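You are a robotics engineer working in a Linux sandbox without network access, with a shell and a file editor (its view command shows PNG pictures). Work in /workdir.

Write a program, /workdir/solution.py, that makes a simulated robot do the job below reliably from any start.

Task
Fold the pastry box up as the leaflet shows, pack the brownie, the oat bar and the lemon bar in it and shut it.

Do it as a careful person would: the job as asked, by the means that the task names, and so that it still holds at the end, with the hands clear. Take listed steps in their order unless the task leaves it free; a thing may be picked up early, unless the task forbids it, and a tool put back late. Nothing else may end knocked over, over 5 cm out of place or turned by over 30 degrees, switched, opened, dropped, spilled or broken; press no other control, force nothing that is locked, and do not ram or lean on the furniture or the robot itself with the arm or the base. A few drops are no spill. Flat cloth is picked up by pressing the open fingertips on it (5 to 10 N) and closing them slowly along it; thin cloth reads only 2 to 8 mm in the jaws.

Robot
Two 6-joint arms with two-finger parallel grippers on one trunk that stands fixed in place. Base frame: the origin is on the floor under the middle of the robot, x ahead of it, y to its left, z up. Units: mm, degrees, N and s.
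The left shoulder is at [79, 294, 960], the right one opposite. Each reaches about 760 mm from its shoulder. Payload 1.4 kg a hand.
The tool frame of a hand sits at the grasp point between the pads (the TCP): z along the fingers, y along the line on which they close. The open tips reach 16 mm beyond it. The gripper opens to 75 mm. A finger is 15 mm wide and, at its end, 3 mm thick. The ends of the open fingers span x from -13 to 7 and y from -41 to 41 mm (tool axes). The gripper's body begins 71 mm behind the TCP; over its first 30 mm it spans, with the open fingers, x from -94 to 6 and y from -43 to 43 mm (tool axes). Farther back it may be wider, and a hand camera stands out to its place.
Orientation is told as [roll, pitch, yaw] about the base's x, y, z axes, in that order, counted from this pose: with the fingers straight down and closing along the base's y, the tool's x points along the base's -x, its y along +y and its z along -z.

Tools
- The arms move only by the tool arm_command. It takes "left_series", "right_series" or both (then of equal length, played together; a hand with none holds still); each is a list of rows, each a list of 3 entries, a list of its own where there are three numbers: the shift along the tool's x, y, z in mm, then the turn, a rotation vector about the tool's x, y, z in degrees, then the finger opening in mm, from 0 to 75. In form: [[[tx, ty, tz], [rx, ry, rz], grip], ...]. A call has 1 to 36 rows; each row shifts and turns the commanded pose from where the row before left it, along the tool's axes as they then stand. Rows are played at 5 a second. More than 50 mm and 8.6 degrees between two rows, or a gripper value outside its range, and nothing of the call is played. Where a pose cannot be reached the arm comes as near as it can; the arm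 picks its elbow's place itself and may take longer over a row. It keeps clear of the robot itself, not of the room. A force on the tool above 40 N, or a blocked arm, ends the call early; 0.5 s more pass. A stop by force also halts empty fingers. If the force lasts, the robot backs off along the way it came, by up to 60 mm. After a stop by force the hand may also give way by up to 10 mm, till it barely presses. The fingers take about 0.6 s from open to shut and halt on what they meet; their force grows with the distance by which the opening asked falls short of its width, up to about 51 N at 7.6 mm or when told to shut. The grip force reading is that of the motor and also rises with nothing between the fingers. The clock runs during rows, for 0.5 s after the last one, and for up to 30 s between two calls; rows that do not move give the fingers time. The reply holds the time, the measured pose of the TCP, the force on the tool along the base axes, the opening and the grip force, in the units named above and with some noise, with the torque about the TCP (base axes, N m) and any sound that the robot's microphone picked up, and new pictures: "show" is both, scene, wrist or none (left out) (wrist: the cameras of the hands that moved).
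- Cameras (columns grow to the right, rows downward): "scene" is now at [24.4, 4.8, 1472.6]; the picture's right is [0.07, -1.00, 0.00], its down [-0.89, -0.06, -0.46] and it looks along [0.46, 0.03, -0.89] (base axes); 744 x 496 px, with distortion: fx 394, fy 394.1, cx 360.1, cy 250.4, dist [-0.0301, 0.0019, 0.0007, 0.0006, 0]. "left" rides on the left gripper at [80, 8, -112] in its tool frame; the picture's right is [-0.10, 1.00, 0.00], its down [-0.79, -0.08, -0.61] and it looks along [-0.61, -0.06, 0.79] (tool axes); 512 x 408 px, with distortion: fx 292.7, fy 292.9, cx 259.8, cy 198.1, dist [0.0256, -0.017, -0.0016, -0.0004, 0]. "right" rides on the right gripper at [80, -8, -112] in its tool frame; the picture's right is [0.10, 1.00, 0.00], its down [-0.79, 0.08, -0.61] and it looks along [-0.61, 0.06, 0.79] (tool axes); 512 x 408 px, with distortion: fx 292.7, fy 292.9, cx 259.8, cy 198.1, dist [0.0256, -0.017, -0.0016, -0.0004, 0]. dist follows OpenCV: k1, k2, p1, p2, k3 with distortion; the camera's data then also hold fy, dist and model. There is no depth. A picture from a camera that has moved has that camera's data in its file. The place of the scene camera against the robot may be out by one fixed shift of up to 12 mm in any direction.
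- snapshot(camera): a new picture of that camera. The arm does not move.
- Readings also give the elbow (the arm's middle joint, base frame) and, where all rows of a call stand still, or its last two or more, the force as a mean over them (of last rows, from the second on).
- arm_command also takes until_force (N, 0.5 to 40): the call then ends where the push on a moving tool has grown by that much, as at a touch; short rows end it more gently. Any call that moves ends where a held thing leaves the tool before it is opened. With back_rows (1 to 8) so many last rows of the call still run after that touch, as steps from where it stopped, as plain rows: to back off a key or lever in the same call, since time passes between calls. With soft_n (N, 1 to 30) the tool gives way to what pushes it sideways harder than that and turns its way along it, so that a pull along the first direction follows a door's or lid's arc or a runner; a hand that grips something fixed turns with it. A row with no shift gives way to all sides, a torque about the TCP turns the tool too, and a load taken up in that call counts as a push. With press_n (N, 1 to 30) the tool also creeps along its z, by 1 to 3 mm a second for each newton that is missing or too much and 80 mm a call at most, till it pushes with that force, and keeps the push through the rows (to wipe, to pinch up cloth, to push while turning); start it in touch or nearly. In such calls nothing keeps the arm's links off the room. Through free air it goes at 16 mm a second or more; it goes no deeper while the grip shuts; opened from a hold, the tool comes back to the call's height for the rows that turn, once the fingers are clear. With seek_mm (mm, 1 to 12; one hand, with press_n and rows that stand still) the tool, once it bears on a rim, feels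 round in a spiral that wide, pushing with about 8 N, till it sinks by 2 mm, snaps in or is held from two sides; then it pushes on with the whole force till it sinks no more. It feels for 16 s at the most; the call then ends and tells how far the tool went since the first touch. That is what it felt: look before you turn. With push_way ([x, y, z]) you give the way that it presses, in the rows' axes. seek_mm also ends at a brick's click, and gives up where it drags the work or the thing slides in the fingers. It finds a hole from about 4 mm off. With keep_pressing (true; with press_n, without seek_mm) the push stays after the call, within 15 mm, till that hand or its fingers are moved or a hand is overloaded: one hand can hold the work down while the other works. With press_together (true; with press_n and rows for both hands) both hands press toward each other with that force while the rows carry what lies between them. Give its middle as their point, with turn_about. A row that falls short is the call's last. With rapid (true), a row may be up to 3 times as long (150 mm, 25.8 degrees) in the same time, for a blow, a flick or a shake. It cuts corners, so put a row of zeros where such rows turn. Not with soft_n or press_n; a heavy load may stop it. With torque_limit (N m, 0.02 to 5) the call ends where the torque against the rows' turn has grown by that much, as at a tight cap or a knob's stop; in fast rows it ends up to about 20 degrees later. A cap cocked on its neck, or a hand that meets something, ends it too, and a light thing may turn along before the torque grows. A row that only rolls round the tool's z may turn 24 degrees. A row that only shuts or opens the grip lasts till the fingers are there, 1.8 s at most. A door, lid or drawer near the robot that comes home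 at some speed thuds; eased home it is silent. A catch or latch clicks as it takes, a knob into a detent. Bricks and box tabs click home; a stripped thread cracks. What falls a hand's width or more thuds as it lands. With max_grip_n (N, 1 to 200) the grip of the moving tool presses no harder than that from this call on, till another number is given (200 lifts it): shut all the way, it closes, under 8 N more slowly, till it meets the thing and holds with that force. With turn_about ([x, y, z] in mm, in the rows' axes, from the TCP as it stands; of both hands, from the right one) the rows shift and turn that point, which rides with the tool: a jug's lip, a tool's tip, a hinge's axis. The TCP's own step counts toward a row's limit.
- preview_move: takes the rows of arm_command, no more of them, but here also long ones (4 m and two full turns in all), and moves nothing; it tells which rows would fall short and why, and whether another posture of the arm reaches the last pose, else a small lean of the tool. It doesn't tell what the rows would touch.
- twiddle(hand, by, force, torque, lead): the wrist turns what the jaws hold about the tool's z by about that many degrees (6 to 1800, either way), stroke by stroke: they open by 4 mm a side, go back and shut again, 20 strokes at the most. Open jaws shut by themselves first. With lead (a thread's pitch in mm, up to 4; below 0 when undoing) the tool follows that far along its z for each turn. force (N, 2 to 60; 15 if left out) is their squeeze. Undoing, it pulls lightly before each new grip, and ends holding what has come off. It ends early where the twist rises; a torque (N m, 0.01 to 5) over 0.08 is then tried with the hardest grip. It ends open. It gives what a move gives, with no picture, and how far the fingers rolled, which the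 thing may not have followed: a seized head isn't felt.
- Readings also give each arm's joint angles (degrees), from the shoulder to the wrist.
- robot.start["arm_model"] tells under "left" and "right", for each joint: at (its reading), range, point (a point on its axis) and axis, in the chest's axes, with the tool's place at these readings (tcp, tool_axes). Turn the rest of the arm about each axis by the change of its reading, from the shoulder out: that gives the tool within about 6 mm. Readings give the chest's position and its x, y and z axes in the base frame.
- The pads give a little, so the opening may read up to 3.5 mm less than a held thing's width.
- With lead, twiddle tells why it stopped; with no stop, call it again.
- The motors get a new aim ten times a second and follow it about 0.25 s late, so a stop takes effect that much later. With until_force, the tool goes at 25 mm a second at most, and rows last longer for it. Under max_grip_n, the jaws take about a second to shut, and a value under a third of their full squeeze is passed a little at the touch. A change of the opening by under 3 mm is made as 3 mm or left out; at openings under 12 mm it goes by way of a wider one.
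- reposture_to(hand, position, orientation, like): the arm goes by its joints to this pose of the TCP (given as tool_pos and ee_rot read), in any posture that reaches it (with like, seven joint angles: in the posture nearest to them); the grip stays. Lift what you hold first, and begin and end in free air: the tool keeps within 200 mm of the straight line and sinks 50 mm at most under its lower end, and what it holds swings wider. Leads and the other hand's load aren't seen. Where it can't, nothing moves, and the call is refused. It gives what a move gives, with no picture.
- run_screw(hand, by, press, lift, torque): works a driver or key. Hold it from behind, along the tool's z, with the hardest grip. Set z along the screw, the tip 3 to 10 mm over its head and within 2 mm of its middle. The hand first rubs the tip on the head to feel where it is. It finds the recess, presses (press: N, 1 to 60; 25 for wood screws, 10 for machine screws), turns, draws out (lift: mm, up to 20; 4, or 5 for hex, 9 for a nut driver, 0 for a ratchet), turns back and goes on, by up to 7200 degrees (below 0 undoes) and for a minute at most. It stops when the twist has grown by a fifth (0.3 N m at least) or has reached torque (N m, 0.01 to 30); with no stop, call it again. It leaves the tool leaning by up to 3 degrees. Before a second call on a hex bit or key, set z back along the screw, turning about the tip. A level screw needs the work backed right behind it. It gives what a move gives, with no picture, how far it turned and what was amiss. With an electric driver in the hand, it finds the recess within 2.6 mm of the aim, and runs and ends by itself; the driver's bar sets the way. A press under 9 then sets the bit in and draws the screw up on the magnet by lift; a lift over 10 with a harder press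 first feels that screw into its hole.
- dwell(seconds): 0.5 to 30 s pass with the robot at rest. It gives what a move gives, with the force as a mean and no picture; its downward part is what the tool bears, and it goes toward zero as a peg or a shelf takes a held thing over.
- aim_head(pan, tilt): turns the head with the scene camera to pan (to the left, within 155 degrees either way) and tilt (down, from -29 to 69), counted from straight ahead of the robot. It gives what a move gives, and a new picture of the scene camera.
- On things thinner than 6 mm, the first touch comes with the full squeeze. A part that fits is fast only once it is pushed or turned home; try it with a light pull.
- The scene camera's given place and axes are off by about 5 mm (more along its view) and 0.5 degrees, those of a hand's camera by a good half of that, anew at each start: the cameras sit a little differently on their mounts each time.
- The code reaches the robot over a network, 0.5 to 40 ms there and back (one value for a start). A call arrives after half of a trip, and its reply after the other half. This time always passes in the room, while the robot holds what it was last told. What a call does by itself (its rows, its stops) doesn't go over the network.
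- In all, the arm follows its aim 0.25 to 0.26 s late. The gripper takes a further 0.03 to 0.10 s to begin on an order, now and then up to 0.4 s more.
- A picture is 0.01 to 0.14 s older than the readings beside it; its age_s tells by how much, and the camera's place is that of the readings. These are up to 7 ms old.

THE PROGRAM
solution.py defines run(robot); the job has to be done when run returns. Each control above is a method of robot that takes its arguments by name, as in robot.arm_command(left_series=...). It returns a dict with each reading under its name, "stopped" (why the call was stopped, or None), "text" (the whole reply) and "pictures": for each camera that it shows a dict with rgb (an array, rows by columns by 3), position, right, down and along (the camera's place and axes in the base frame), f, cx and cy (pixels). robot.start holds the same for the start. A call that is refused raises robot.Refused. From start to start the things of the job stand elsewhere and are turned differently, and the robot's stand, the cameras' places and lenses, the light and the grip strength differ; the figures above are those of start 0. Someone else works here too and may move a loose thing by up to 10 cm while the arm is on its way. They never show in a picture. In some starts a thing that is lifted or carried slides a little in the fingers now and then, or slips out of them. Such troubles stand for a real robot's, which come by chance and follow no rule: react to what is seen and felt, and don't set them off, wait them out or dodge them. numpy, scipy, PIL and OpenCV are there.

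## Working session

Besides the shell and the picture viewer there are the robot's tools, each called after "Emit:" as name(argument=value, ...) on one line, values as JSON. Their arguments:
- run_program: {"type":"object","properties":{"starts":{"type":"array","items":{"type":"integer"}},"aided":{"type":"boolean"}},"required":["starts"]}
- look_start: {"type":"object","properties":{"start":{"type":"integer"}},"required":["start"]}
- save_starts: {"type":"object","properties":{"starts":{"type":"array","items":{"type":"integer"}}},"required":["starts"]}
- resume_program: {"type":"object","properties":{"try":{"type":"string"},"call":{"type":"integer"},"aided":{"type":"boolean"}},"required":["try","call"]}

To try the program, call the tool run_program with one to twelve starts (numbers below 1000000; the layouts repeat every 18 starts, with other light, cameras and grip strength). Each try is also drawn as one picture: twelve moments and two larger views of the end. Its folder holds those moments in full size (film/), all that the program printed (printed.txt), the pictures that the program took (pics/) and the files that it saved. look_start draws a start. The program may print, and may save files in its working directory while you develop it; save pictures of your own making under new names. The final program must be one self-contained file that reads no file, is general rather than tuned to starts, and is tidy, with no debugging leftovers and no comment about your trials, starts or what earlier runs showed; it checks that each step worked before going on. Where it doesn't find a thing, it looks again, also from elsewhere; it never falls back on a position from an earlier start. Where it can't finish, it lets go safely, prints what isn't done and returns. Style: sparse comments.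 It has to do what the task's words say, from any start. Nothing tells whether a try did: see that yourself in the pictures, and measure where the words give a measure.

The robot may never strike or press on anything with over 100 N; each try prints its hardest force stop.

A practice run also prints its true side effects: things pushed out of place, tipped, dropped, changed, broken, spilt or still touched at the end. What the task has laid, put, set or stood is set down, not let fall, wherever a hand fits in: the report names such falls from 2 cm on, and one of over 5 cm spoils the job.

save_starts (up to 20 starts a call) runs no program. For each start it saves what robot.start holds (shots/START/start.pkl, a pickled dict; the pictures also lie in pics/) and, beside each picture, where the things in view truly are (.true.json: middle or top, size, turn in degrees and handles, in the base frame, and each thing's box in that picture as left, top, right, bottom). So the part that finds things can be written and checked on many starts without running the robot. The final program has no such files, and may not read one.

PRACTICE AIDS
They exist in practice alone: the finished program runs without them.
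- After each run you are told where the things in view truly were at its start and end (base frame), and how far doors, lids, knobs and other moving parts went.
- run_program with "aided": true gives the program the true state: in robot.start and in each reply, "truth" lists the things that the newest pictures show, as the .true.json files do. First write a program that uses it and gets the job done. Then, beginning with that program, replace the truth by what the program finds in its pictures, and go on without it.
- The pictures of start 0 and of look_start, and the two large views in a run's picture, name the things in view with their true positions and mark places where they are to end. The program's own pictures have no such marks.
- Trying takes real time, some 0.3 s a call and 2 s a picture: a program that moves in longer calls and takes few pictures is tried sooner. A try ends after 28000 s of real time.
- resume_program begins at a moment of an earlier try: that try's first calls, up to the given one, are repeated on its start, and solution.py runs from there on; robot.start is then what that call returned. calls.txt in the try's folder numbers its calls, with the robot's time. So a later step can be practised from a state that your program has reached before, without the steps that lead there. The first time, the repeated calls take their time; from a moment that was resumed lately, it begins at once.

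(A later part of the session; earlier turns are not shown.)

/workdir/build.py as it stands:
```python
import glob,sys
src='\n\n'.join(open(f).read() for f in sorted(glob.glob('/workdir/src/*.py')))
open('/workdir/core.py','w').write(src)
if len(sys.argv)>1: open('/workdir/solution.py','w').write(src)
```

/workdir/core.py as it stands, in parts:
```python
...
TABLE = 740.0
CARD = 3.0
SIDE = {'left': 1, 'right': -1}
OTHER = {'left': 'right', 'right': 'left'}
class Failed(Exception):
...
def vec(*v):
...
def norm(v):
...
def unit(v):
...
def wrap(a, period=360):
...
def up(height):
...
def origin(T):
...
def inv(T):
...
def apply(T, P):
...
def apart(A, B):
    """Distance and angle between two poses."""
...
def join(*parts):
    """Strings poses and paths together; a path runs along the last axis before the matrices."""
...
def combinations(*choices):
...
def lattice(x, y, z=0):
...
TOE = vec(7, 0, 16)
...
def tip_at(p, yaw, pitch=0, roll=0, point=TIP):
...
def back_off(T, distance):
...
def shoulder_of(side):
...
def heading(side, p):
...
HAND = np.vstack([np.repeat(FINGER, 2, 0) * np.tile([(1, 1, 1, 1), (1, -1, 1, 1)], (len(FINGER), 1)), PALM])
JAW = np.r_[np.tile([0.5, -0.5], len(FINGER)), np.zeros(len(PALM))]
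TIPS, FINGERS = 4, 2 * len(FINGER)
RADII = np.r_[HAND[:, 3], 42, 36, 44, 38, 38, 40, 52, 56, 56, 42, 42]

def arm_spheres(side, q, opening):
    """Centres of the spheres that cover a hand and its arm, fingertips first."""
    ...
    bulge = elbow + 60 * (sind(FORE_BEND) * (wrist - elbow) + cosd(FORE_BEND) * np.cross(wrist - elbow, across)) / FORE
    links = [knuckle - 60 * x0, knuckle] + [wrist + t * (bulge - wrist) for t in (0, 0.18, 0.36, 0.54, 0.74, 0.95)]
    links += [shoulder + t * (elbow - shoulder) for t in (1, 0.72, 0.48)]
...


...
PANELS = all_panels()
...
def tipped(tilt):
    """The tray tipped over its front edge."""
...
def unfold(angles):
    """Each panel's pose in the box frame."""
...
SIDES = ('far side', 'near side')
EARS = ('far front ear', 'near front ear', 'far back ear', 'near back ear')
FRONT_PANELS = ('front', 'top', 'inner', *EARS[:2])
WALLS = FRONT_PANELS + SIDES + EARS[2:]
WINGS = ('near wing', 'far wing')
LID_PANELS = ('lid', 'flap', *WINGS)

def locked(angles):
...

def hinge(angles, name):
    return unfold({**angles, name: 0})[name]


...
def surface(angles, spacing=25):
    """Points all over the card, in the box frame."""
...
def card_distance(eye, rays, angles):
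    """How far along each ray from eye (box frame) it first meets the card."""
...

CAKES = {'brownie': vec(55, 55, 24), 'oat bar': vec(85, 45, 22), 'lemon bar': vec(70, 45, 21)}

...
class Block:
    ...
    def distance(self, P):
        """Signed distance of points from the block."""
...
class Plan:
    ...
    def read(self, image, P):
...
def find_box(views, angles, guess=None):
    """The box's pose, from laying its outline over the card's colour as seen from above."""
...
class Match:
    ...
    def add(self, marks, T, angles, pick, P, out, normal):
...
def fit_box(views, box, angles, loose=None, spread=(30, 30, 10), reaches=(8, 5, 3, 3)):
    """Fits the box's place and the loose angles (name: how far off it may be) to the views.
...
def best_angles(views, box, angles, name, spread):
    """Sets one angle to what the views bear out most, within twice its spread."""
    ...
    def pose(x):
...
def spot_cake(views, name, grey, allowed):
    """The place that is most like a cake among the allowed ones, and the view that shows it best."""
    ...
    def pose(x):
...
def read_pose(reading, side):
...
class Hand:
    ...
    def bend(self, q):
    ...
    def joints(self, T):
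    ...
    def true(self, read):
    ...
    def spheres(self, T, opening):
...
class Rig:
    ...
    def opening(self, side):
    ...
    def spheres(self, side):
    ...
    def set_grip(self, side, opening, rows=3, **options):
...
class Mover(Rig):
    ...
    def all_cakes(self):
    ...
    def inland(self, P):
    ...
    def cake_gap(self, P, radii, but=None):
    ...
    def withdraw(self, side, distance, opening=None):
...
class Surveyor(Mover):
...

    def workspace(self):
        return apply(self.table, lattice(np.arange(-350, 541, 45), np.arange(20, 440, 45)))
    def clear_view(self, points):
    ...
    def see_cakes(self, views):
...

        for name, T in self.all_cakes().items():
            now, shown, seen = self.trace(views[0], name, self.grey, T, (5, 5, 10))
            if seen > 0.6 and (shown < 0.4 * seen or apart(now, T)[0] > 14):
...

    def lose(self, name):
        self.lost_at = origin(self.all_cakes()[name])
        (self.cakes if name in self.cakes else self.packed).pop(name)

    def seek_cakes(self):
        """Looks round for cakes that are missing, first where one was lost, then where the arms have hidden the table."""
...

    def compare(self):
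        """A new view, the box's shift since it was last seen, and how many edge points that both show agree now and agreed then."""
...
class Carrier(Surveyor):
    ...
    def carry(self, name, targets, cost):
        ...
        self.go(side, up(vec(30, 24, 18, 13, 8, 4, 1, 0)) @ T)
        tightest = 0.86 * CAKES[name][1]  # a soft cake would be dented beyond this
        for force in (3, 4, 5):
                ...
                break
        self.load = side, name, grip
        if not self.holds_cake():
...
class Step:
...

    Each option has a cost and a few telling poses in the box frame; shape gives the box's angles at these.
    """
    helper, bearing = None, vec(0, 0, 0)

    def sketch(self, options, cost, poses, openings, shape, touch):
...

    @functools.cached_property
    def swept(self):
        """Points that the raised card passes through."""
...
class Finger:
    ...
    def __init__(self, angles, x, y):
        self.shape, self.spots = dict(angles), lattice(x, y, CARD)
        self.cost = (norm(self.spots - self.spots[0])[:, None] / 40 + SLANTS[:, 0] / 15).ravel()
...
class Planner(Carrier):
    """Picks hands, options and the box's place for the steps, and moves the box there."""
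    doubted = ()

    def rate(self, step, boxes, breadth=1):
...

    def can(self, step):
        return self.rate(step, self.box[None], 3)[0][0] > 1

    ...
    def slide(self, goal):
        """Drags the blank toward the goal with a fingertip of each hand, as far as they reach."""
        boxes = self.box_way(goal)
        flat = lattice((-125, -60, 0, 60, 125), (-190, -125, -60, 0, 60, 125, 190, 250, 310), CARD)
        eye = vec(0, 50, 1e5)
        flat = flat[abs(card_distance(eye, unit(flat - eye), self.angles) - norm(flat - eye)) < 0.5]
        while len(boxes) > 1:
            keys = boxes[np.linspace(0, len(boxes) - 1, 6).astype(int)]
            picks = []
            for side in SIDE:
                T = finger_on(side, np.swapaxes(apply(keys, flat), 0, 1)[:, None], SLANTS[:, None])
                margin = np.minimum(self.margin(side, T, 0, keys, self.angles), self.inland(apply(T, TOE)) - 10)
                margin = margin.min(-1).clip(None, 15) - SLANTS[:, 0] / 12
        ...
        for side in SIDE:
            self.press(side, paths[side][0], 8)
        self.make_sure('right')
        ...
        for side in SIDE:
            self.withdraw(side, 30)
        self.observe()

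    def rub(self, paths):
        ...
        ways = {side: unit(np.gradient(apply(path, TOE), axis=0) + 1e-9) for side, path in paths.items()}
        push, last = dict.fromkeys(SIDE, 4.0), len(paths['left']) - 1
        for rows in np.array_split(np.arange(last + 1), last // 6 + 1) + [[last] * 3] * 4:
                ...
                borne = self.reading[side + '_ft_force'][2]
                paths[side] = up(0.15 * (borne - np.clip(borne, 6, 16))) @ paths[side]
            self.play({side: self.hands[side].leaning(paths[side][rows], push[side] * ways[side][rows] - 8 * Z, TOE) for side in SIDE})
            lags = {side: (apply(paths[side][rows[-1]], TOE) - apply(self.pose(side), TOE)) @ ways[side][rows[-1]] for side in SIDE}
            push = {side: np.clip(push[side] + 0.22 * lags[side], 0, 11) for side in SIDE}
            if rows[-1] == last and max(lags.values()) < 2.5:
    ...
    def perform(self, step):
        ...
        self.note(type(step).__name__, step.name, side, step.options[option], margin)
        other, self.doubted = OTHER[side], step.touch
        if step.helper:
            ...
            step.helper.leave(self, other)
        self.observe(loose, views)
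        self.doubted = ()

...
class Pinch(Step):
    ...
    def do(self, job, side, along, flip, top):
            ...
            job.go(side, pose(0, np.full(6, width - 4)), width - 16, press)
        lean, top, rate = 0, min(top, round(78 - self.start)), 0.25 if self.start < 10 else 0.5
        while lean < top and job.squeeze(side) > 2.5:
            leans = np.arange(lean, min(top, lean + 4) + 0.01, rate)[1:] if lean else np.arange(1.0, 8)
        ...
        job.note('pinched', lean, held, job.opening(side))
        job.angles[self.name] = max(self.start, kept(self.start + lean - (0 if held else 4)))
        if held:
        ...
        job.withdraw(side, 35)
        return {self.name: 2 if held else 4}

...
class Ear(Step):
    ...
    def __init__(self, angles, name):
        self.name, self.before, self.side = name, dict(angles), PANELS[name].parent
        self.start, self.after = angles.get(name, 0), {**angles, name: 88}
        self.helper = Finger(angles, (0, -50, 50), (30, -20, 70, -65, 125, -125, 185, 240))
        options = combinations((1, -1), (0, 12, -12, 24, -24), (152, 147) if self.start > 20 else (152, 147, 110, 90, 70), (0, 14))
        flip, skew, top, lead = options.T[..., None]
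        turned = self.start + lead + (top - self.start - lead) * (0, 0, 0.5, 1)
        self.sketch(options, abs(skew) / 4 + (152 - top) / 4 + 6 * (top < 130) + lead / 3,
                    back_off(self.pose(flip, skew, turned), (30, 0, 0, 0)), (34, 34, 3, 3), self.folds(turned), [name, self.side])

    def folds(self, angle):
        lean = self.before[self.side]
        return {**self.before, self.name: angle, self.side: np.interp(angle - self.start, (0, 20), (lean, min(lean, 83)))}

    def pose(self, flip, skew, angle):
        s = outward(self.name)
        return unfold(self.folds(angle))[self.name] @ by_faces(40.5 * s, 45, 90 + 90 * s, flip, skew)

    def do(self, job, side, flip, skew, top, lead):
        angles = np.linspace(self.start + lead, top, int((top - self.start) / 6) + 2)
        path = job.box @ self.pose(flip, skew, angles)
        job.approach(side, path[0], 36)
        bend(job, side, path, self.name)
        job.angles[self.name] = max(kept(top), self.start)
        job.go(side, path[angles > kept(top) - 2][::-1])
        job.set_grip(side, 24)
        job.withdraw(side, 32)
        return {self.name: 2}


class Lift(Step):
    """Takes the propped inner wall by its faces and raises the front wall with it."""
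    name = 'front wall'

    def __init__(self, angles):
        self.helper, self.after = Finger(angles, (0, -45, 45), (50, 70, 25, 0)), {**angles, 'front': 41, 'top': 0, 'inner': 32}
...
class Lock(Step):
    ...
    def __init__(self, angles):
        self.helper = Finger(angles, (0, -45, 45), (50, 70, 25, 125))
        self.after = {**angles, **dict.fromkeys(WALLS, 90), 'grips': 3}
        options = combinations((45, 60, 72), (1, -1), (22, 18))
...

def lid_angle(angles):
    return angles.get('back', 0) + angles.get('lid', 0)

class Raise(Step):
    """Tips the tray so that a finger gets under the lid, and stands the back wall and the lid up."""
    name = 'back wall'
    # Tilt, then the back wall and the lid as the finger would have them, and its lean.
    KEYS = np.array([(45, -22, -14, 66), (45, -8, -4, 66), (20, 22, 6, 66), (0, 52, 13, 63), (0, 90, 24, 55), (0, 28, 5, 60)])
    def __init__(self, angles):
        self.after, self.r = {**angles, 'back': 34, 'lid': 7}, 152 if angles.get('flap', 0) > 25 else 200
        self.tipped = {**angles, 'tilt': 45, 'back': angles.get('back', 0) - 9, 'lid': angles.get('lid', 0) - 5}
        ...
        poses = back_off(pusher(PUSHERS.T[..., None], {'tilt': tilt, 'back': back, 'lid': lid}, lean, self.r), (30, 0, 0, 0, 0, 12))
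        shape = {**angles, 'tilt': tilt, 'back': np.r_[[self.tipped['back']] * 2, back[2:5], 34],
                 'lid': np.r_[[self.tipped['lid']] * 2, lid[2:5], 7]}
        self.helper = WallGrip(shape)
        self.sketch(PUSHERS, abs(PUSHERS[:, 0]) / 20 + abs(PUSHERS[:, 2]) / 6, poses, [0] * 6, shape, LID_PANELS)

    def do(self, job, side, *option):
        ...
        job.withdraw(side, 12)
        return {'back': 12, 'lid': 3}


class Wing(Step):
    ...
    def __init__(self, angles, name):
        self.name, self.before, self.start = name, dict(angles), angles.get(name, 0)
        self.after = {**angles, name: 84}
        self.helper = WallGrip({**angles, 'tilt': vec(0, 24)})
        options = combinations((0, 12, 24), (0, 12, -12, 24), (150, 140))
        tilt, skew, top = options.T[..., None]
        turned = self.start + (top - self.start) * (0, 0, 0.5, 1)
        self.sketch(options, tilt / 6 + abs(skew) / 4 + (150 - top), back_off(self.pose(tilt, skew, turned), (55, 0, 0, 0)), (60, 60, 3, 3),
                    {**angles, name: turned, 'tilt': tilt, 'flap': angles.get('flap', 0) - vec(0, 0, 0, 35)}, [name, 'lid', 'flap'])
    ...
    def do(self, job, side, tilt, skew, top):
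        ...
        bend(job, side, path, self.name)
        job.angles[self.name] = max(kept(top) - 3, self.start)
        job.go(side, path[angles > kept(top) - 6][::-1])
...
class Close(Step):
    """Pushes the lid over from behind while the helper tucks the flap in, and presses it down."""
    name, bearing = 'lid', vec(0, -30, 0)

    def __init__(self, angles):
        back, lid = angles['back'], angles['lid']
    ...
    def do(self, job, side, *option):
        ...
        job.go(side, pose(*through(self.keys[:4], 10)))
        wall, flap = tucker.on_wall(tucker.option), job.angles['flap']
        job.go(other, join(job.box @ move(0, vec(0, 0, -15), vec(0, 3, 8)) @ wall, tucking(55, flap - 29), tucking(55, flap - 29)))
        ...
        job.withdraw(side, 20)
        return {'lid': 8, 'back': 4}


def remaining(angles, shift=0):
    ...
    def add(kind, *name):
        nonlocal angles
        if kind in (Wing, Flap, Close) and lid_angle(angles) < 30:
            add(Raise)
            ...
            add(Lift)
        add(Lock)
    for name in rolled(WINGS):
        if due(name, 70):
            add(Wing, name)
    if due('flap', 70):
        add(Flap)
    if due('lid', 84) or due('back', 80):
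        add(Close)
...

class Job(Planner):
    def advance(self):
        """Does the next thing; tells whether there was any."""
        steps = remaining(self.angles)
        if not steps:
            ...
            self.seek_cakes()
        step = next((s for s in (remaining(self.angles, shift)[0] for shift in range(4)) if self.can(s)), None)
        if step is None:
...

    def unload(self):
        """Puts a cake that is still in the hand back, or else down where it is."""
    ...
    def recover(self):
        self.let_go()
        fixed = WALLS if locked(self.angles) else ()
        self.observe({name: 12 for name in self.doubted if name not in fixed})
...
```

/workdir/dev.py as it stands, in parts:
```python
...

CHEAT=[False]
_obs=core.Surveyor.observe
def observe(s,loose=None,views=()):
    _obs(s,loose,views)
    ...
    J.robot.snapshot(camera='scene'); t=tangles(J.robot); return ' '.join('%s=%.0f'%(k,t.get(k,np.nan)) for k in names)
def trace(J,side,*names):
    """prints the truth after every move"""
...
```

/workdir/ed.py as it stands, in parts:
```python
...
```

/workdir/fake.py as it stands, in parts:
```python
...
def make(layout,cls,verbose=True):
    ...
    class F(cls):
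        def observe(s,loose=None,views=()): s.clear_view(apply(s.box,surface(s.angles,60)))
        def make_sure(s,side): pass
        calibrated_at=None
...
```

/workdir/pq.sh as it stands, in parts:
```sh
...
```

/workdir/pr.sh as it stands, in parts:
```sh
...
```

```bash
cd /workdir && cat > t1.py <<'E'
from dev import *
import glob
class R: start={'truth':[]}; Refused=Exception
k=len(HAND)
def selfgap(side,q):
    S=arm_spheres(side,q,10); d=norm(S[k-5:k,None]-S[k+3:k+8])-RADII[k-5:k,None]-RADII[k+3:k+8]; return d.min()
run='088_start4'; C={c[0]:c for c in calls(run)}; J=resume(run+'/ck%04d'%max(int(f[-8:-4]) for f in glob.glob('runs/'+run+'/ck*.pkl') if int(f[-8:-4])<160),R())
h=J.hands['left']; T=h.true(read_pose(C[168][3],'left')); S=h.spheres(T,49)
for name,P in unfold(J.angles).items():
    g=Block(J.box@P,PANELS[name].low,PANELS[name].high).distance(S)-RADII
    if g[FINGERS:].min()<40: print(name,g[FINGERS:].argmin()+FINGERS-k,g[FINGERS:].min())
print(J.cake_gap(S,RADII), selfgap('left',h.joints(T)))
rows=[]
for run in sorted(glob.glob('runs/08[4-9]*')+glob.glob('runs/090*')):
    try: CC=calls(run[5:])
    except Exception: continue
    for c in CC:
        for side in SIDE:
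            if side+'_series' in c[2]:
                q=np.delete(c[3][side+'_joint angles'],2); rows.append((selfgap(side,q),run[5:],c[0],side,q))
rows.sort(key=lambda r:r[0])
for r in rows[:14]: print(*r)
print([r for r in rows if r[1]=='090_start27' and r[2]==564])
E
python3 t1.py
```

```text
base -10 37.20047515344788
far side 0 -1.2493051175139698
far front ear 0 1.054600382008843
94.50300659886764 97.54560951092631
63.79377093230521 090_start27 540 left [ 4.  46.3 40.2 83.8 56.2 16.4]
65.98711798901995 090_start25 672 left [ 3.1 50.2 65.5 50.1 24.  20.1]
66.43058643123862 090_start18 615 right [35.9 61.7 54.2 87.8 72.1 25.2]
66.59256758820925 090_start18 611 right [35.9 61.6 54.4 87.8 72.5 25.1]
67.24722286505273 090_start25 673 left [ 6.2 50.7 68.6 40.  24.7 27.1]
69.3032518807799 090_start16 607 right [34.4 60.7 45.8 86.  75.7 16.6]
69.30325188077997 090_start16 608 right [34.4 60.9 45.4 86.  75.7 16.6]
70.28027305550806 090_start16 606 right [34.5 60.  48.8 84.7 75.7 16.6]
70.43394366658748 090_start16 605 right [34.6 59.5 49.3 84.6 76.  16.8]
70.44209302300877 090_start16 600 right [34.6 59.6 49.3 84.4 75.5 16.7]
70.56560695335222 090_start18 610 right [36.5 61.  60.3 82.2 72.2 25.7]
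70.63878843453577 090_start18 609 right [36.5 61.1 60.  82.1 72.2 25.7]
70.88558922282586 090_start16 634 right [44.2 66.6 41.2 85.7 79.4 28.2]
70.88558922282606 090_start16 635 right [44.2 66.5 41.2 85.7 79.4 28.2]
[(np.float64(97.6518408262699), '090_start27', 564, 'left', array([ 37.8,  68. ,  78.8,  81.2, 133.7,  61.6]))]
```

```bash
cd /workdir && cp -r src bak/src090 && cat > t1.py <<'E'
from core import *
for name in EARS:
  ang={'far side':87,'near side':87,name:-14}
  e=Ear(ang,name); out=[]
  for flip in (1,-1):
        T=e.pose(flip,24,150); S=apply(T,HAND[:,:3]+(3*JAW)[:,None]*Y)[:FINGERS]
        b=Block(unfold(e.folds(150))[e.side],PANELS[e.side].low,PANELS[e.side].high)
        out.append(round((b.distance(S)-RADII[:FINGERS]).min(),1))
  print(name,outward(name),out)
E
python3 t1.py; ./pq.sh 090_start25 560 800; ./pq.sh 090_start21 400 560
```

```text
far front ear -1.0 [np.float64(-6.0), np.float64(15.6)]
near front ear 1.0 [np.float64(15.6), np.float64(-6.0)]
far back ear 1.0 [np.float64(15.6), np.float64(-6.0)]
near back ear -1.0 [np.float64(-6.0), np.float64(15.6)]
[562] seated 4.9 21.1
[567] Raise back wall left [ 0. -1. 0.] 25.0
[584] obs 488/560 back 34>38 (38) lid 7>9 (9)
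[584] Wing near wing left [ 12. 0. 150.] 25.0
[605] obs 643/649 near wing 85>81 (83) back 38>37 (38)
[605] Wing far wing left [ 0. 0. 150.] 25.0
[623] obs 645/801 far wing 85>82 (82) back 37>33 (38)
 off: {'top': '90/81'}
[623] Seat front wall right [ 0. 90. 0.] 25.0
[628] seated 5.6 20.9
[633] place 3 3 18.2 45 (480.9 -166.6 y-7.4)
[633] drag right 28 28 (480.9 -166.6 y-7.4)
[643] Flap flap left [-30. -1. -24. 0.] 18.2
[649] sure 2.0 0.1 428 422
[666] obs 687/691 back 5>-0 (-0) flap 88>86 (86)
[666] Raise back wall left [ 0. -1. -12.] 25.0
[685] obs 526/704 back 34>39 (39) lid 7>9 (9)
[685] Seat front wall right [ 0. 90. 0.] 25.0
[689] seated 5.3 20.8
[694] carry oat bar right (299.6 -413.0 y-70.0) (511.1 -203.2 3 y-6.2) [-6.8 0. 4.5] 12.0
[696] close oat bar (303.6 -422.2 y-71.2) [ 3.9 -9.3 0. ] 0.9 1.0 true [ 296. -421.] 109.0
[698] gripped 44.8 5.7
[706] carry brownie right (522.6 -424.0 y-32.9) (437.5 -120.2 3 y-6.4) [-11. 0. 4.5] 0.0
[708] close brownie (523.0 -425.0 y-28.2) [ 0.3 -1. 0. ] 0.9 1.0 true [ 516. -426.] 151.0
[710] gripped 48.0 3.3
[716] carry lemon bar right (665.5 -422.9 y-77.8) (574.0 -371.0 y60.0) [-19.4 1.2 9. ] 55.0
[718] close lemon bar (659.9 -423.0 y-76.9) [-5.5 -0. 0. ] 0.8 1.0 true [ 653. -423.] 103.0
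[720] gripped 39.2 2.8
[726] carry lemon bar right (574.0 -371.0 y60.0) (526.7 -126.8 3 y-6.5) [-6.8 0. 4.5] 12.0
[728] close lemon bar (571.4 -363.6 y74.2) [-2.6 7.4 0. ] 0.8 1.0 true [ 564. -366.] -106.0
[728] carry lemon bar right (571.4 -363.6 y74.2) (526.7 -126.8 3 y173.5) [ 6.8 -0. 4.5] 12.0
[731] close lemon bar (571.5 -365.5 y74.7) [ 0.1 -1.9 0. ] 0.8 1.0 true [ 564. -366.] -106.0
[733] gripped 39.0 3.7
[739] Close lid left [ 0. -1. -24.] 24.6
[752] closing 81.4 42.3
[757] obs 140/614 lid 9>9 (19) back 39>39 (41)
[758] obs 466/493 lid 9>20 (19) back 39>40 (41)
[758] gone lemon bar (535.2 -200.4 3 y177.0) 0.7 1.0
[758] Close lid left [-40. -1. -48.] 24.6
[770] closing 81.4 10.0
[775] obs 131/682 lid 20>20 (19) back 40>40 (42)
[776] obs 431/476 lid 20>21 (19) back 40>40 (42)
[776] place 1 1 25.0 66 (436.4 -135.1 y41.7)
[776] drag right 58 58 (436.4 -135.1 y41.7)
[785] gone brownie (370.8 -131.1 3 y37.9) 0.4 1.0
[786] gone oat bar (473.3 -130.4 3 y43.1) 0.6 1.0
[795] TROUBLE cannot find the brownie
[414] obs 297/330 far front ear 89>89 (90)
[414] Ear near front ear right [ 1. -24. 152. 0.] 15.4
[435] obs 403/448 near front ear 89>89 (90)
[435] Ear far back ear left [ -1. 12. 147. 0.] 15.3
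[454] obs 337/357 far back ear 86>86 (87)
[454] Ear near back ear left [ 1. 0. 110. 0.] 5.7
[474] obs 349/356 near back ear 62>62 (63)
[474] place 4 10 14.1 8 (321.1 141.7 y12.2)
[474] slide 48 (321.1 141.7 y12.2) 8.1
[497] slide 17 (321.1 141.7 y12.2) 15.0
[516] TROUBLE lost sight of the box
[520] TROUBLE lost sight of the box
[524] TROUBLE lost sight of the box
[528] TROUBLE lost sight of the box
GAVE UP enough
final {'front': 0, 'top': 1, 'inner': 39, 'back': 0, 'lid': 0, 'flap': 0, 'near side': 72, 'near front ear': 90, 'near back e
```

```bash
cd /workdir && cat > e1.py <<'E'
from ed import *
# arm link
sub('b','knuckle - 60 * x0','knuckle - 72 * x0'); sub('b','HAND[:, 3], 42, 36','HAND[:, 3], 50, 36')
# box helpers
sub('c','''CAKES = {'brownie\'''','''def bare(angles, spots):
    """Those of the spots that lie on flat card with nothing over them."""
    eye = vec(0, 50, 1e5)
    return spots[abs(card_distance(eye, unit(spots - eye), angles) - norm(spots - eye)) < 1.5]


CAKES = {'brownie\'''')
sub('i',"self.shape, self.spots = dict(angles), lattice(x, y, CARD)","self.shape, self.spots = dict(angles), bare({name: a for name, a in angles.items() if abs(a) > 3}, lattice(x, y, CARD))")
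sub('c','''    eye = vec(0, 50, 1e5)
    return spots[abs(card_distance(eye, unit(spots - eye), angles) - norm(spots - eye)) < 1.5]''','''    eye, raised = vec(0, 50, 1e5), {name: angle for name, angle in angles.items() if abs(angle) > 3}
    return spots[abs(card_distance(eye, unit(spots - eye), raised) - norm(spots - eye)) < 0.5]''')
sub('i',"bare({name: a for name, a in angles.items() if abs(a) > 3}, lattice(x, y, CARD))","bare(angles, lattice(x, y, CARD))")
between('i',"        flat = lattice((-125, -60","        while len(boxes) > 1:","        flat = bare(self.angles, lattice((-125, -60, 0, 60, 125), (-190, -125, -60, 0, 60, 125, 190, 250, 310), CARD))\n")
sub('i',"boxes = self.box_way(goal)\n        flat","boxes = self.box_way(goal)[:45]\n        flat")
sub('i',"            keys = boxes[np.linspace(0, len(boxes) - 1, 6).astype(int)]\n",
"""            rows = np.linspace(0, len(boxes) - 1, 6)
            keys, lagging = boxes[rows.astype(int)], boxes[(0.7 * rows).astype(int)]  # the fingertips slip a little
""")
sub('i',"margin = np.minimum(self.margin(side, T, 0, keys, self.angles), self.inland(apply(T, TOE)) - 10)",
"margin = np.min([self.margin(side, T, 0, at, self.angles) for at in (keys, lagging)] + [self.inland(apply(T, TOE)) - 10], 0)")
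sub('i',"self.press(side, paths[side][0], 8)","self.press(side, paths[side][0], 13)")
sub('i',"            self.withdraw(side, 30)\n        self.observe()","            self.withdraw(side, 30)\n        self.observe({name: 4 for name in SIDES if self.angles.get(name, 0) > 60})")
sub('i',"dict.fromkeys(SIDE, 4.0)","dict.fromkeys(SIDE, 6.0)"); sub('i',"np.clip(borne, 6, 16)","np.clip(borne, 11, 19)"); sub('i',"- 8 * Z, TOE)","- 13 * Z, TOE)"); sub('i',"lags[side], 0, 11)","lags[side], 0, 14)")
# steps
sub('i','''    helper, bearing = None, vec(0, 0, 0)
''','''    helper, bearing, guesses = None, vec(0, 0, 0), ()
''')
sub('i','''shape gives the box's angles at these.
''','''shape gives the box's angles at these.
    Doing it gives the angles that have to be looked at afterwards; guesses are other ways in which it may have come out.
''')
sub('i','''    @functools.cached_property
    def swept''','''    def review(self, job):
        pass

    @functools.cached_property
    def swept''')
sub('i',"    doubted = ()\n","    doing = None\n")
sub('i',"other, self.doubted = OTHER[side], step.touch","other, self.doing = OTHER[side], step")
sub('i',"        self.observe(loose, views)\n        self.doubted = ()","        self.observe(loose, views, step.guesses)\n        self.doing = None\n        step.review(self)")
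sub('i','''    def can(self, step):
        return self.rate(step, self.box[None], 3)[0][0] > 1''','''    def can(self, step, least=1):
        return self.rate(step, self.box[None], 3)[0][0] > least''')
between('l',"        step = next(","    def unload",'''        least, self.placed = 1 if self.placed else 4, False
        step = next((s for s in (remaining(self.angles, shift)[0] for shift in range(4)) if self.can(s, least)), None)
        if step is None:
            self.place_for(steps)
            self.placed = True
        elif isinstance(step, Close) and self.cakes:
            self.pack(self.nearest_first()[0])
        else:
            self.perform(step)
        return True

''')
sub('l',"class Job(Planner):\n","class Job(Planner):\n    placed = False\n\n")
between('l',"        fixed = WALLS","    def work",'''        step, fixed = self.doing, WALLS if locked(self.angles) else ()
        if step:
            self.observe({name: 12 for name in step.touch if name not in fixed}, guesses=step.guesses)
        else:
            self.observe()
        self.doing = None

''')
between('g',"    def observe(","    def compare",'''    def observe(self, loose=None, views=(), guesses=()):
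        """Finds the box anew, with the loose angles (name: how far off it may be); views are hand pictures of it."""
        def fit(guess, anew):
            angles = {**self.angles, **guess}
            box = find_box(views, angles, self.box) if anew else self.box
            for name, spread in loose.items():
                angles = best_angles(views, box, angles, name, spread)
            return fit_box(views, box, angles, loose, reaches=(12, 8, 5, 3, 3))

        loose, free = loose or {}, ('back', 'lid') if locked(self.angles) else (*SIDES, 'front', 'inner')
        for attempt in range(4):
            self.clear_view(apply(self.box, surface(self.angles, 60)) if attempt < 2 else self.workspace())
            views = [self.look('scene'), *(views if attempt == 0 else ())]
            box, angles, agree, expected = max((fit(guess, attempt) for guess in ({}, *guesses)), key=lambda found: found[2] - found[3] / 2)
            self.note('observe', box, {n: angles[n] for n in loose}, agree, expected, views)
            if agree > max(40, 0.55 * expected):
                self.box, self.angles, self.last_view = box, angles, views[0]
                self.see_cakes(views[:1])
                return
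            if attempt:
                loose = {**{name: 7 for name in free if self.angles.get(name, 0) > 5}, **loose}
        raise Failed('lost sight of the box')

''')
between('g',"        for name, T in self.all_cakes().items():\n            now","    def trace",'''        doubted = []
        for name, T in self.all_cakes().items():
            now, shown, seen = self.trace(views[0], name, self.grey, T, (5, 5, 10))
            if seen > 0.6 and (shown < 0.4 * seen or apart(now, T)[0] > 14):
                self.note('gone', name, now, shown, seen)
                if name in self.packed:
                    doubted.append(name)
                else:
                    self.lose(name)
        for name in self.missing() + doubted:
            view, guess = spot_cake(views, name, self.grey, possible)
            T, shown, seen = self.trace(view, name, self.grey, guess, (8, 8, 50))
            self.note('cake', name, T, shown, seen)
            if shown < (0.65 if name in doubted else max(0.3, 0.45 * seen)):
                continue
            if in_tray(origin(T)) and locked(self.angles):
                self.packed[name] = inv(self.box) @ up(CARD) @ T
            else:
                self.cakes[name] = T
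                self.packed.pop(name, None)

''')
between('g',"    def lose(","    def seek_cakes",'''    def lose(self, name):
        self.lost_at = origin(self.cakes.pop(name))

''')
# cakes
between('h',"        tightest = 0.86","        self.load = side, name, grip",'''        # A hard bar stops the jaws; a soft cake hardly does, and would be dented if they shut any farther.
        for force in (3, 4) if name == 'oat bar' else (6, 7):
            self.go(side, T, [0.88 * CAKES[name][1]] * 12, max_grip_n=force)
            self.note('gripped', self.opening(side), self.squeeze(side))
            if self.squeeze(side) > 2:
                break
''')
# pinch
sub('j','''        lean, top, rate = 0, min(top, round(78 - self.start)), 0.25 if self.start < 10 else 0.5
''','''        if self.start + top < 61:  # it takes a second pinch, which starts best from a low panel
            top = max(min(top, 11 + (68 - top) / 0.63 - self.start), 8)
        lean, top, rate = 0, round(min(top, 78 - self.start)), 0.25 if self.start < 10 else 0.5
        yields = self.start > 20 and job.squeeze(side) < 2.5
''')
sub('j',"job.angles[self.name] = max(self.start, kept(self.start + lean - (0 if held else 4)))","job.angles[self.name] = max(self.start, 33 * yields, kept(self.start + lean - (0 if held else 4)))")
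sub('j',"        return {self.name: 2 if held else 4}","        return {} if yields else {self.name: 2 if held else 4}")
# ear
between('j',"        self.start, self.after = angles.get(name, 0), {**angles, name: 88}","class Lift",'''        self.start, self.after = angles.get(name, 0), {**angles, name: 88}
        self.helper = Finger(angles, (0, -50, 50), (30, -20, 70, -65, 125, -125, 185, 240))
        options = combinations((1, -1), (0, 12, -12, 24, -24), (152, 147) if self.start > 20 else (152, 147, 110, 90, 70), (0, 14))
        options = options[(options[:, 0] == outward(name)) | (options[:, 1] < 20)]  # else the finger's back meets the side
        flip, skew, top, lead = options.T[..., None]
        turned = self.start + lead + (top - self.start - lead) * (0, 0, 0.5, 1)
        self.sketch(options, abs(skew) / 4 + (152 - top) / 4 + 6 * (top < 130) + lead / 3,
                    back_off(self.pose(flip, skew, self.folds(turned)), (30, 0, 0, 0)), (34, 34, 3, 3), self.folds(turned), [name, self.side])

    def folds(self, angle):
        """A loose side leans out meanwhile, so that the ear clears the base."""
        lean = self.before[self.side]
        return {**self.before, self.name: angle, self.side: np.interp(angle - self.start, (0, 20), (lean, lean if locked(self.before) else min(lean, 83)))}

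    def pose(self, flip, skew, shape):
        s = outward(self.name)
        return unfold(shape)[self.name] @ by_faces(40.5 * s, 45, 90 + 90 * s, flip, skew)

    def do(self, job, side, flip, skew, top, lead):
        angles = np.linspace(self.start + lead, top, int((top - self.start) / 6) + 2)
        path = job.box @ self.pose(flip, skew, self.folds(angles))
        job.approach(side, path[0], 36)
        bend(job, side, path, self.name)
        reached = top - 15 * (job.opening(side) > 3.2)
        rest = {**self.before, self.name: max(kept(reached), self.start), self.side: np.clip(self.before[self.side] + 4, 88, 90)}
        job.go(side, join(path[angles > kept(top) - 2][::-1], job.box @ self.pose(flip, skew, rest)))
        job.angles = {**rest, self.side: max(self.before[self.side], rest[self.side] - 3)}
        job.set_grip(side, 24)
        job.withdraw(side, 32)
        return {self.name: 2} if locked(rest) else {self.name: 2, self.side: 2}


''')
sub('j',"self.after = {**angles, **dict.fromkeys(WALLS, 90), 'grips': 3}","self.after = {**angles, **dict.fromkeys(FRONT_PANELS + SIDES, 90), 'grips': 3}")
# raise
sub('k',"self.after, self.r = {**angles, 'back': 34, 'lid': 7}, 152","self.after, self.r = {**angles, 'back': 37, 'lid': max(angles.get('lid', 0), 8)}, 152")
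sub('k',"np.r_[[self.tipped['back']] * 2, back[2:5], 34]","np.r_[[self.tipped['back']] * 2, back[2:5], 37]"); sub('k',"lid[2:5], 7]","lid[2:5], 8]")
sub('k',"poses, [0] * 6, shape, LID_PANELS)","poses, [0] * 6, shape, LID_PANELS)")
sub('k',"    name = 'back wall'\n","    name, guesses = 'back wall', ({'back': 0, 'lid': 0}, {'back': 0, 'lid': 24})\n")
sub('k',"        return {'back': 12, 'lid': 3}\n","""        return {'back': 6, 'lid': 4}

    def review(self, job):
        if job.angles['back'] < 20:
            if job.angles['lid'] > 14:
                job.angles.update(dict.fromkeys(EARS[2:], 79))
            raise Failed('the back wall did not come up')
""")
sub('k',"if kind in (Wing, Flap, Close) and lid_angle(angles) < 30:","if kind in (Wing, Flap, Close) and angles.get('back', 0) < 22:")
between('k',"def lid_angle","class Raise","")
sub('k',"        add(Lock)\n","        add(Lock)\n    for name in rolled(EARS[2:]):\n        if due(name, 80):\n            add(Ear, name)\n")
sub('c',"LID_PANELS = ('lid', 'flap', *WINGS)","LID_PANELS = ('back', 'lid', 'flap', *WINGS)")
# wing
sub('k',"self.after = {**angles, name: 84}","self.after = {**angles, name: 88}")
sub('k',"(0, 12, -12, 24), (150, 140))","(0, 12, -12, 24), (160, 156))"); sub('k',"(150 - top)","(160 - top)")
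sub('k',"max(kept(top) - 3, self.start)","max(kept(top) - 5, self.start)")
sub('k',"    name, bearing = 'lid', vec(0, -30, 0)\n","    name, bearing = 'lid', vec(0, -30, 0)\n    guesses = [{'back': back, 'lid': lid} for back, lid in ((88, 90), (86, 68), (82, 32), (42, 45), (40, 20))]\n")
sub('k',"        return {'lid': 8, 'back': 4}\n","""        return {'lid': 6, 'back': 4}

    def review(self, job):
        if not shut(job.angles):
            if job.angles['lid'] < 40:
                job.angles.update(dict.fromkeys(WINGS, 69))
            raise Failed('the lid did not stay shut')
""")
sub('k',"    if due('lid', 84) or due('back', 80):","    if not shut(angles):")
sub('c',"def hinge(","def shut(angles):\n    return angles.get('back', 0) > 80 and angles.get('lid', 0) > 84\n\n\ndef hinge(")
sub('k',"        wall, flap = tucker.on_wall","""        job.hold_on({'back': 90, 'lid': 55}, {'lid': 3, 'flap': 3})
        wall, flap = tucker.on_wall""")
sub('g',"    def make_sure(",'''    def hold_on(self, changes, loose):
        """In the middle of a step: raises if the box is not as it should be by now."""
        box, angles, agree, expected = fit_box([self.look('scene')], self.box, {**self.angles, **changes}, loose, (4, 4, 1), (12, 8, 5, 3, 3))
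        self.note('hold on', *apart(box, self.box), {n: angles[n] for n in loose}, agree, expected)
        if expected > 80 and (agree < 0.35 * expected or apart(box, self.box)[0] > 12):
            raise Failed('the box gave way')

    def make_sure(''')
E
python3 e1.py && python3 build.py && grep -n "def observe" -A3 dev.py && cat dry.sh && cat fake.py | head -60
```

```text
110:def observe(s,loose=None,views=()):
111-    _obs(s,loose,views)
112-    if CHEAT[0] and hasattr(s.robot,'truth'):
113-        for k,v in tangles(s.robot,True).items():
#!/bin/bash
export OMP_NUM_THREADS=1 OPENBLAS_NUM_THREADS=1
printf "%s\n" ${@:-$(seq 0 17)} | xargs -P2 -I{} sh -c 'python3 t2.py {} > dry/{}.txt 2>&1'
for i in ${@:-$(seq 0 17)}; do echo $i $(grep -c slide dry/$i.txt)s $(grep -c drag dry/$i.txt)d $(grep -c carry dry/$i.txt)c $(grep -c 'turn ' dry/$i.txt)t $(grep -c limit dry/$i.txt)L $(tail -3 dry/$i.txt | cut -c1-70); done
# kinematic stand-in for the robot: checks planning and reach on all layouts
import sys,pickle,time,core
from core import *
import dev
from dev import fmt
class Fake:
    class Refused(Exception): pass
    def __init__(s):
        s.start=pickle.load(open('/workdir/shots/0/start.pkl','rb')); s.r=dict(s.start); s.T={k:read_pose(s.start,k) for k in SIDE}; s.n=0; s.rows=0; s.held={}; s.put('left',tip_at(vec(250,380,950),15)); s.put('right',tip_at(vec(200,-170,950),43)); s.start=dict(s.r)
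    def put(s,k,T):
        s.T[k]=T; s.r[k+'_tool_pos']=origin(T); s.r[k+'_ee_rot']=Rotation.from_matrix((T@DOWN)[:3,:3]).as_euler('xyz',degrees=True); s.r['stopped']=None
    def arm_command(s,**a):
        s.n+=1
        for k in SIDE:
            for t,r,g in a.get(k+'_series',[]):
                s.put(k,s.T[k]@nudge(np.r_[t,r])); s.r[k+'_opening']=max(g,s.held.get(k,2.5)); s.r[k+'_gripper_force']=10; s.rows+=1
                sl=slack(joints_for(k,s.T[k]))
                if sl<0: print('   !! limit',k,round(sl,1),joints_for(k,s.T[k]))
        s.r['heard']='click, click'; return dict(s.r)
    def dwell(s,seconds): s.n+=1; return dict(s.r)
def make(layout,cls,verbose=True):
    L=pickle.load(open('/workdir/layouts.pkl','rb'))[layout]
    class F(cls):
        def observe(s,loose=None,views=()): s.clear_view(apply(s.box,surface(s.angles,60)))
        def make_sure(s,side): pass
        calibrated_at=None
        def look(s,c): return None
        pass
        def come_to(s,side,name,T,o): s.stand_aside(OTHER[side],avoid=s.hands[side].spheres(T,o)); s.fly(side,T,o); s.robot.held={side:CAKES[name][1]} if o else {}; return np.eye(4)
        def set_down(s,*a): cls.set_down(s,*a); s.robot.held={}
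        def approach(s,side,T,opening,*a,**k): s.robot.held[side]=9 if a==(45,) and opening==30 else 2.5; cls.approach(s,side,T,opening,*a,**k)
        def note(s,*w):
            if verbose and w[0] not in ('pinched','squeezed','clamped','turned','pressed','lifted','wall','gripped','lowered','closing','seated','rubbed'): print(' ',*map(fmt,w),flush=True)
    J=F(Fake()); J.box,J.table,J.leaflet,J.cakes=L['box'],L['table'],L['leaflet'],dict(L['cakes']); J.blocks=furniture(J.table)+[leaflet_block(J.leaflet)]; J.eye=frame((24,5,1472))
    for h in J.hands.values(): h.lens=np.eye(4)
    return J
_seat=Seat.do
def seat(s,job,*a):
    try: _seat(s,job,*a)
    except Failed as e:
        if 'missed the top' not in str(e): raise
    job.angles=s.after; return {}
Seat.do=seat
```

```bash
cd /workdir && python3 - <<'E'
s=open('dev.py').read()
i=s.index('CHEAT=[False]'); j=s.index('def spy')
open('dev.py','w').write(s[:i]+s[j:])
s=open('fake.py').read()
s=s.replace("def observe(s,loose=None,views=()):","def observe(s,loose=None,views=(),guesses=()):").replace("        pass\n        def come_to","        def follow(s): pass\n        def hold_on(s,*a): pass\n        def come_to").replace("s.r[k+'_gripper_force']=10;","s.r[k+'_gripper_force']=10; s.r[k+'_ft_force']=[0,0,14];")
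open('fake.py','w').write(s)
E
cat t2.py; time ./dry.sh
```

```text
from fake import *
for lay in map(int,sys.argv[1:]):
    J=make(lay,Job); t=time.time(); print('layout',lay,fmt(J.box))
    try:
        for _ in range(45):
            if not J.advance(): print('DONE'); break
    except Failed as e: print('FAILED',e)
    print('time',round(time.time()-t),'calls',J.robot.n,'rows',J.robot.rows)
0 0s 0d 0c 0t 0L Pinch far side left [ 0. -1. 58.] 25.0 FAILED something is caught in the left hand time 0 calls 23 rows 163
1 0s 0d 0c 0t 0L Pinch far side left [ 0. -1. 58.] 25.0 FAILED something is caught in the left hand time 0 calls 23 rows 168
2 0s 0d 0c 0t 0L Pinch far side left [ 0. -1. 58.] 9.0 FAILED something is caught in the left hand time 1 calls 45 rows 312
3 0s 0d 0c 0t 0L Pinch near side left [ 0. 1. 48.] 25.0 FAILED something is caught in the left hand time 0 calls 27 rows 232
4 0s 0d 0c 0t 0L Pinch near side left [-30. 1. 58.] 10.3 FAILED something is caught in the right hand time 0 calls 8 rows 26
5 0s 0d 0c 0t 0L Pinch far side left [ 0. -1. 58.] 10.7 FAILED something is caught in the left hand time 1 calls 45 rows 316
6 0s 0d 0c 0t 0L Pinch near side left [-30. 1. 58.] 6.0 FAILED something is caught in the left hand time 0 calls 23 rows 163
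7 0s 0d 0c 0t 0L Pinch far side right [60. 1. 58.] 11.4 FAILED something is caught in the left hand time 0 calls 8 rows 26
8 0s 0d 0c 0t 0L Pinch far side left [ 0. -1. 58.] 19.5 FAILED something is caught in the left hand time 1 calls 45 rows 317
9 0s 0d 0c 0t 0L Pinch near side left [-60. 1. 58.] 5.7 FAILED something is caught in the right hand time 0 calls 8 rows 26
10 0s 0d 0c 0t 0L Pinch far side left [ 0. -1. 58.] 25.0 FAILED something is caught in the left hand time 1 calls 45 rows 316
11 0s 0d 0c 0t 0L Pinch far side left [ 0. -1. 58.] 25.0 FAILED something is caught in the left hand time 1 calls 45 rows 316
12 0s 0d 0c 0t 0L Pinch near side left [ 0. 1. 58.] 23.8 FAILED something is caught in the left hand time 0 calls 23 rows 164
13 0s 0d 0c 0t 0L Pinch far side left [ 0. -1. 58.] 25.0 FAILED something is caught in the left hand time 1 calls 45 rows 314
14 0s 0d 0c 0t 0L Pinch near side left [ 0. 1. 58.] 11.8 FAILED something is caught in the right hand time 0 calls 8 rows 26
15 0s 0d 0c 0t 0L Fold far side right [0. 1. 0.] 25.0 FAILED something is caught in the right hand time 1 calls 59 rows 455
16 0s 0d 0c 0t 0L Pinch far side left [-30. -1. 58.] 25.0 FAILED something is caught in the left hand time 0 calls 23 rows 168
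17 0s 0d 0c 0t 0L Pinch far side left [30. -1. 58.] 25.0 FAILED something is caught in the left hand time 1 calls 45 rows 318
real	0m9.546s
user	0m15.433s
sys	0m1.754s
```

```bash
cd /workdir && sed -i 's/        def follow(s): pass/        def follow(s): pass\n        def narrow(s,side,o): s.set_grip(side,o)/' fake.py && sed -i 's/range(45)/range(60)/' t2.py && time ./dry.sh
```

```text
Still running in the background as job /tmp/bash_jobs.1000/6b668f57a995 (pid 14186).
```

```bash
cd /workdir && ls shots | tr '\n' ' '; cat > t1.py <<'E'
from core import *
import json,glob
rows=[]
for s in list(range(18))+list(range(100,118)):
    for f in glob.glob(f'shots/{s}/pics/*scene.true.json'):
        d=json.load(open(f)); d=d if isinstance(d,list) else d.get('things',d)
        for t in d:
            if t['name'] in CAKES:
                p=vec(*t['centre'][:2],960); o=min((norm(p-shoulder_of(k)),k,abs(wrap(t['yaw']-heading(k,p),90 if t['name']=='brownie' else 180))) for k in SIDE)
                rows.append((round(o[0]),s%18,t['name'],o[1],round(o[2]),t['centre'][:2],t['size']))
rows=sorted({(r[1],r[2]):r for r in rows}.values(),reverse=True)
print(len(rows))
for r in rows[:14]: print(*r)
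E
python3 t1.py
```

```text
0 1 10 100 101 102 103 104 105 106 107 108 109 11 110 111 112 113 114 115 116 117 12 13 14 15 16 17 2 3 4 5 6 7 8 9 54
714 13 brownie right 29 [712.0, -9.0] [55.0, 55.0, 24.0]
712 12 lemon bar right 77 [710.0, -9.0] [70.0, 45.0, 21.0]
680 4 lemon bar left 87 [698.0, 66.0] [70.0, 45.0, 21.0]
671 11 lemon bar left 85 [715.0, 154.0] [70.0, 45.0, 21.0]
657 16 lemon bar right 46 [674.0, -67.0] [70.0, 45.0, 21.0]
657 9 lemon bar left 78 [681.0, 84.0] [70.0, 45.0, 21.0]
652 17 lemon bar right 9 [673.0, -78.0] [70.0, 45.0, 21.0]
652 11 oat bar right 87 [645.0, -12.0] [85.0, 45.0, 22.0]
651 10 lemon bar left 52 [646.0, 17.0] [70.0, 45.0, 21.0]
644 14 oat bar right 24 [675.0, -110.0] [85.0, 45.0, 22.0]
620 3 oat bar left 48 [650.0, 108.0] [85.0, 45.0, 22.0]
616 14 lemon bar left 33 [617.0, 37.0] [70.0, 45.0, 21.0]
614 0 brownie right 34 [632.0, -76.0] [55.0, 55.0, 24.0]
612 16 brownie left 16 [652.0, 145.0] [55.0, 55.0, 24.0]
```

```bash
cd /workdir && cat > solution.py <<'E'
import sys; sys.path.insert(0,'/workdir')
from dev import *
def run(robot):
    J=resume('090_start27/ck0630',robot); name='lemon bar'; side='left'
    def truth():
        J.robot.snapshot(camera='scene'); t=J.robot.truth[name]; return np.array(t['centre']),t['yaw']
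    print(truth())
    for N,dist in ((2,30),(3.5,30),(5,30)):
        c,yaw=truth(); c=vec(c[0]+5,c[1]-2,TABLE+21); way=unit((shoulder_of(side)-c)*(1,1,0)); P=c+8*way
        path=tip_at(P+np.linspace(0,dist,11)[:,None]*way,heading(side,P),55,point=TOE)
        J.fly(side,up(30)@path[0],0)
        J.go(side,up(vec(20,12,6,2,0))@path[0])
        J.go(side,path[0],force=ramp(-N*Z,5,2),point=TOE)
        print(N,'toe',apply(J.pose(side),TOE)-apply(path[0],TOE),'aim',apply(J.hands[side].aim,TOE)-apply(path[0],TOE),J.reading[side+'_ft_force'])
        J.go(side,join(path,path[-1],path[-1]),force=-N*Z+0.6*N*way,point=TOE)
        print('   toe',apply(J.pose(side),TOE)-apply(path[-1],TOE),J.reading[side+'_ft_force'])
        J.go(side,up(vec(0,3,10,20,30))@path[-1])
        print('   ',truth())
    quiet(J)
E
sleep 240; cat /tmp/bash_jobs.1000/6b668f57a995/stdout
```

```text
(no output)
```

Emit:
resume_program(try="090_start27", call=630, aided=true)

```text
start 27: the program ran to its end; ended at 1522 s after 23 calls; force stops 0; side effects: none; picture: runs/091_start27/film.png
truly, at the start (base frame, mm): pastry box middle [325.0, 56.0, 741.0], turned 44.0 degrees; brownie middle [555.0, -131.0, 752.0], turned -48.0 degrees; pastry box inside top [324.0, 57.0, 743.0], turned 44.0 degrees; oat bar middle [572.0, 9.0, 751.0], turned -74.0 degrees; lemon bar middle [681.0, 84.0, 750.0], turned 59.0 degrees; pastry box left front ear middle [325.0, -115.0, 741.0], turned to -0.0 degrees (shut 90.0, open 0.0); pastry box left side middle [239.0, -27.0, 741.0], turned to -0.0 degrees (shut 90.0, open 0.0); pastry box front wall middle [411.0, -33.0, 741.0], turned to -0.0 degrees (shut 90.0, open 0.0); pastry box wall top middle [433.0, -55.0, 741.0],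 turned to -0.0 degrees (shut 90.0, open 0.0); pastry box inner wall middle [454.0, -77.0, 741.0], turned to -0.0 degrees (shut 90.0, open 0.0); pastry box back wall middle [238.0, 145.0, 741.0], turned to -0.0 degrees (shut 90.0, open 0.0); pastry box right back ear middle [325.0, 227.0, 741.0], turned to 0.0 degrees (shut 90.0, open 0.0); pastry box right side middle [410.0, 139.0, 741.0], turned to 0.0 degrees (shut 90.0, open 0.0); pastry box lid middle [155.0, 231.0, 741.0], turned to 0.0 degrees (shut 90.0, open 0.0); pastry box right lid wing middle [231.0, 309.0, 741.0], turned to 0.0 degrees (shut 90.0, open 0.0); pastry box right front ear middle [496.0, 51.0, 741.0], turned to -0.0 degrees (shut 90.0, open 0.0)
truly, at the end (base frame, mm): pastry box middle [415.0, -98.0, 741.0], turned 15.0 degrees; brownie middle [372.0, -62.0, 755.0], turned 105.0 degrees; pastry box inside top [415.0, -96.0, 743.0], turned 15.0 degrees; oat bar middle [387.0, -141.0, 754.0], turned 16.0 degrees; lemon bar middle [681.0, 84.0, 750.0], turned 59.0 degrees; takeaway cup middle [788.0, 173.0, 796.0], turned -45.0 degrees; pastry box left front ear middle [380.0, -204.0, 769.0], turned to 89.6 degrees (shut 90.0, open 0.0); pastry box wall top middle [440.0, -188.0, 797.0], turned to 89.3 degrees (shut 90.0, open 0.0); pastry box left side middle [327.0, -122.0, 769.0], turned to 89.2 degrees (shut 90.0, open 0.0); pastry box right lid wing middle [447.0, 117.0, 852.0], turned to 87.6 degrees (shut 90.0, open 0.0); pastry box inner wall middle [439.0, -184.0, 769.0], turned to 90.0 degrees (shut 90.0, open 0.0); pastry box front wall middle [441.0, -191.0, 769.0], turned to 89.5 degrees (shut 90.0, open 0.0); pastry box right back ear middle [450.0, 10.0, 769.0], turned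 to 87.1 degrees (shut 90.0, open 0.0); pastry box right side middle [503.0, -73.0, 769.0], turned to 89.8 degrees (shut 90.0, open 0.0); takeaway cup middle [873.0, 88.0, 796.0], turned 35.0 degrees; pastry box right front ear middle [500.0, -171.0, 769.0], turned to 89.6 degrees (shut 90.0, open 0.0)
truly, parts that move: pastry box left front ear turns from 90 (shut) to 0 (open) degrees: -0 at the start, -30.1 to 151.5 on the way, 89.6 at the end; pastry box left side turns from 90 (shut) to 0 (open) degrees: -0 at the start, -0 to 148.7 on the way, 89.2 at the end; pastry box front wall turns from 90 (shut) to 0 (open) degrees: -0 at the start, -0.1 to 92.2 on the way, 89.5 at the end; pastry box wall top turns from 90 (shut) to 0 (open) degrees: -0 at the start, -2.7 to 90.5 on the way, 89.3 at the end; pastry box inner wall turns from 90 (shut) to 0 (open) degrees: -0 at the start, -0 to 126.2 on the way, 90 at the end; pastry box back wall turns from 90 (shut) to 0 (open) degrees: -0 at the start, -2.9 to 90.4 on the way, 38.8 at the end; pastry box right back ear turns from 90 (shut) to 0 (open) degrees: 0 at the start, -31 to 147.2 on the way, 87.1 at the end; pastry box right side turns from 90 (shut) to 0 (open) degrees: 0 at the start, 0 to 148.8 on the way, 89.8 at the end
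(array([681.,  84., 750.]), 59.0)
2 toe [-1.   0.  -1.1] aim [-5.2  1.8 -7.3] [-0.5, 0.6, 1.7]
   toe [ -8.5   3.  -11.8] [1.4, -1.9, -1.2]
    (array([681.,  84., 750.]), 59.0)
3.5 toe [-0.8  0.7 -2.1] aim [ -9.2   3.2 -12.7] [0.9, 0.3, 2.6]
   toe [-14.7   5.9 -19.3] [2.1, -0.9, -1.1]
    (array([681.,  84., 750.]), 59.0)
5 toe [-1.   1.2 -3.5] aim [-13.3   4.6 -18. ] [0.6, -0.8, 4.1]
   toe [-14.2   6.3 -19.9] [2.5, -0.6, 1.0]
    (array([681.,  84., 750.]), 59.0)
```

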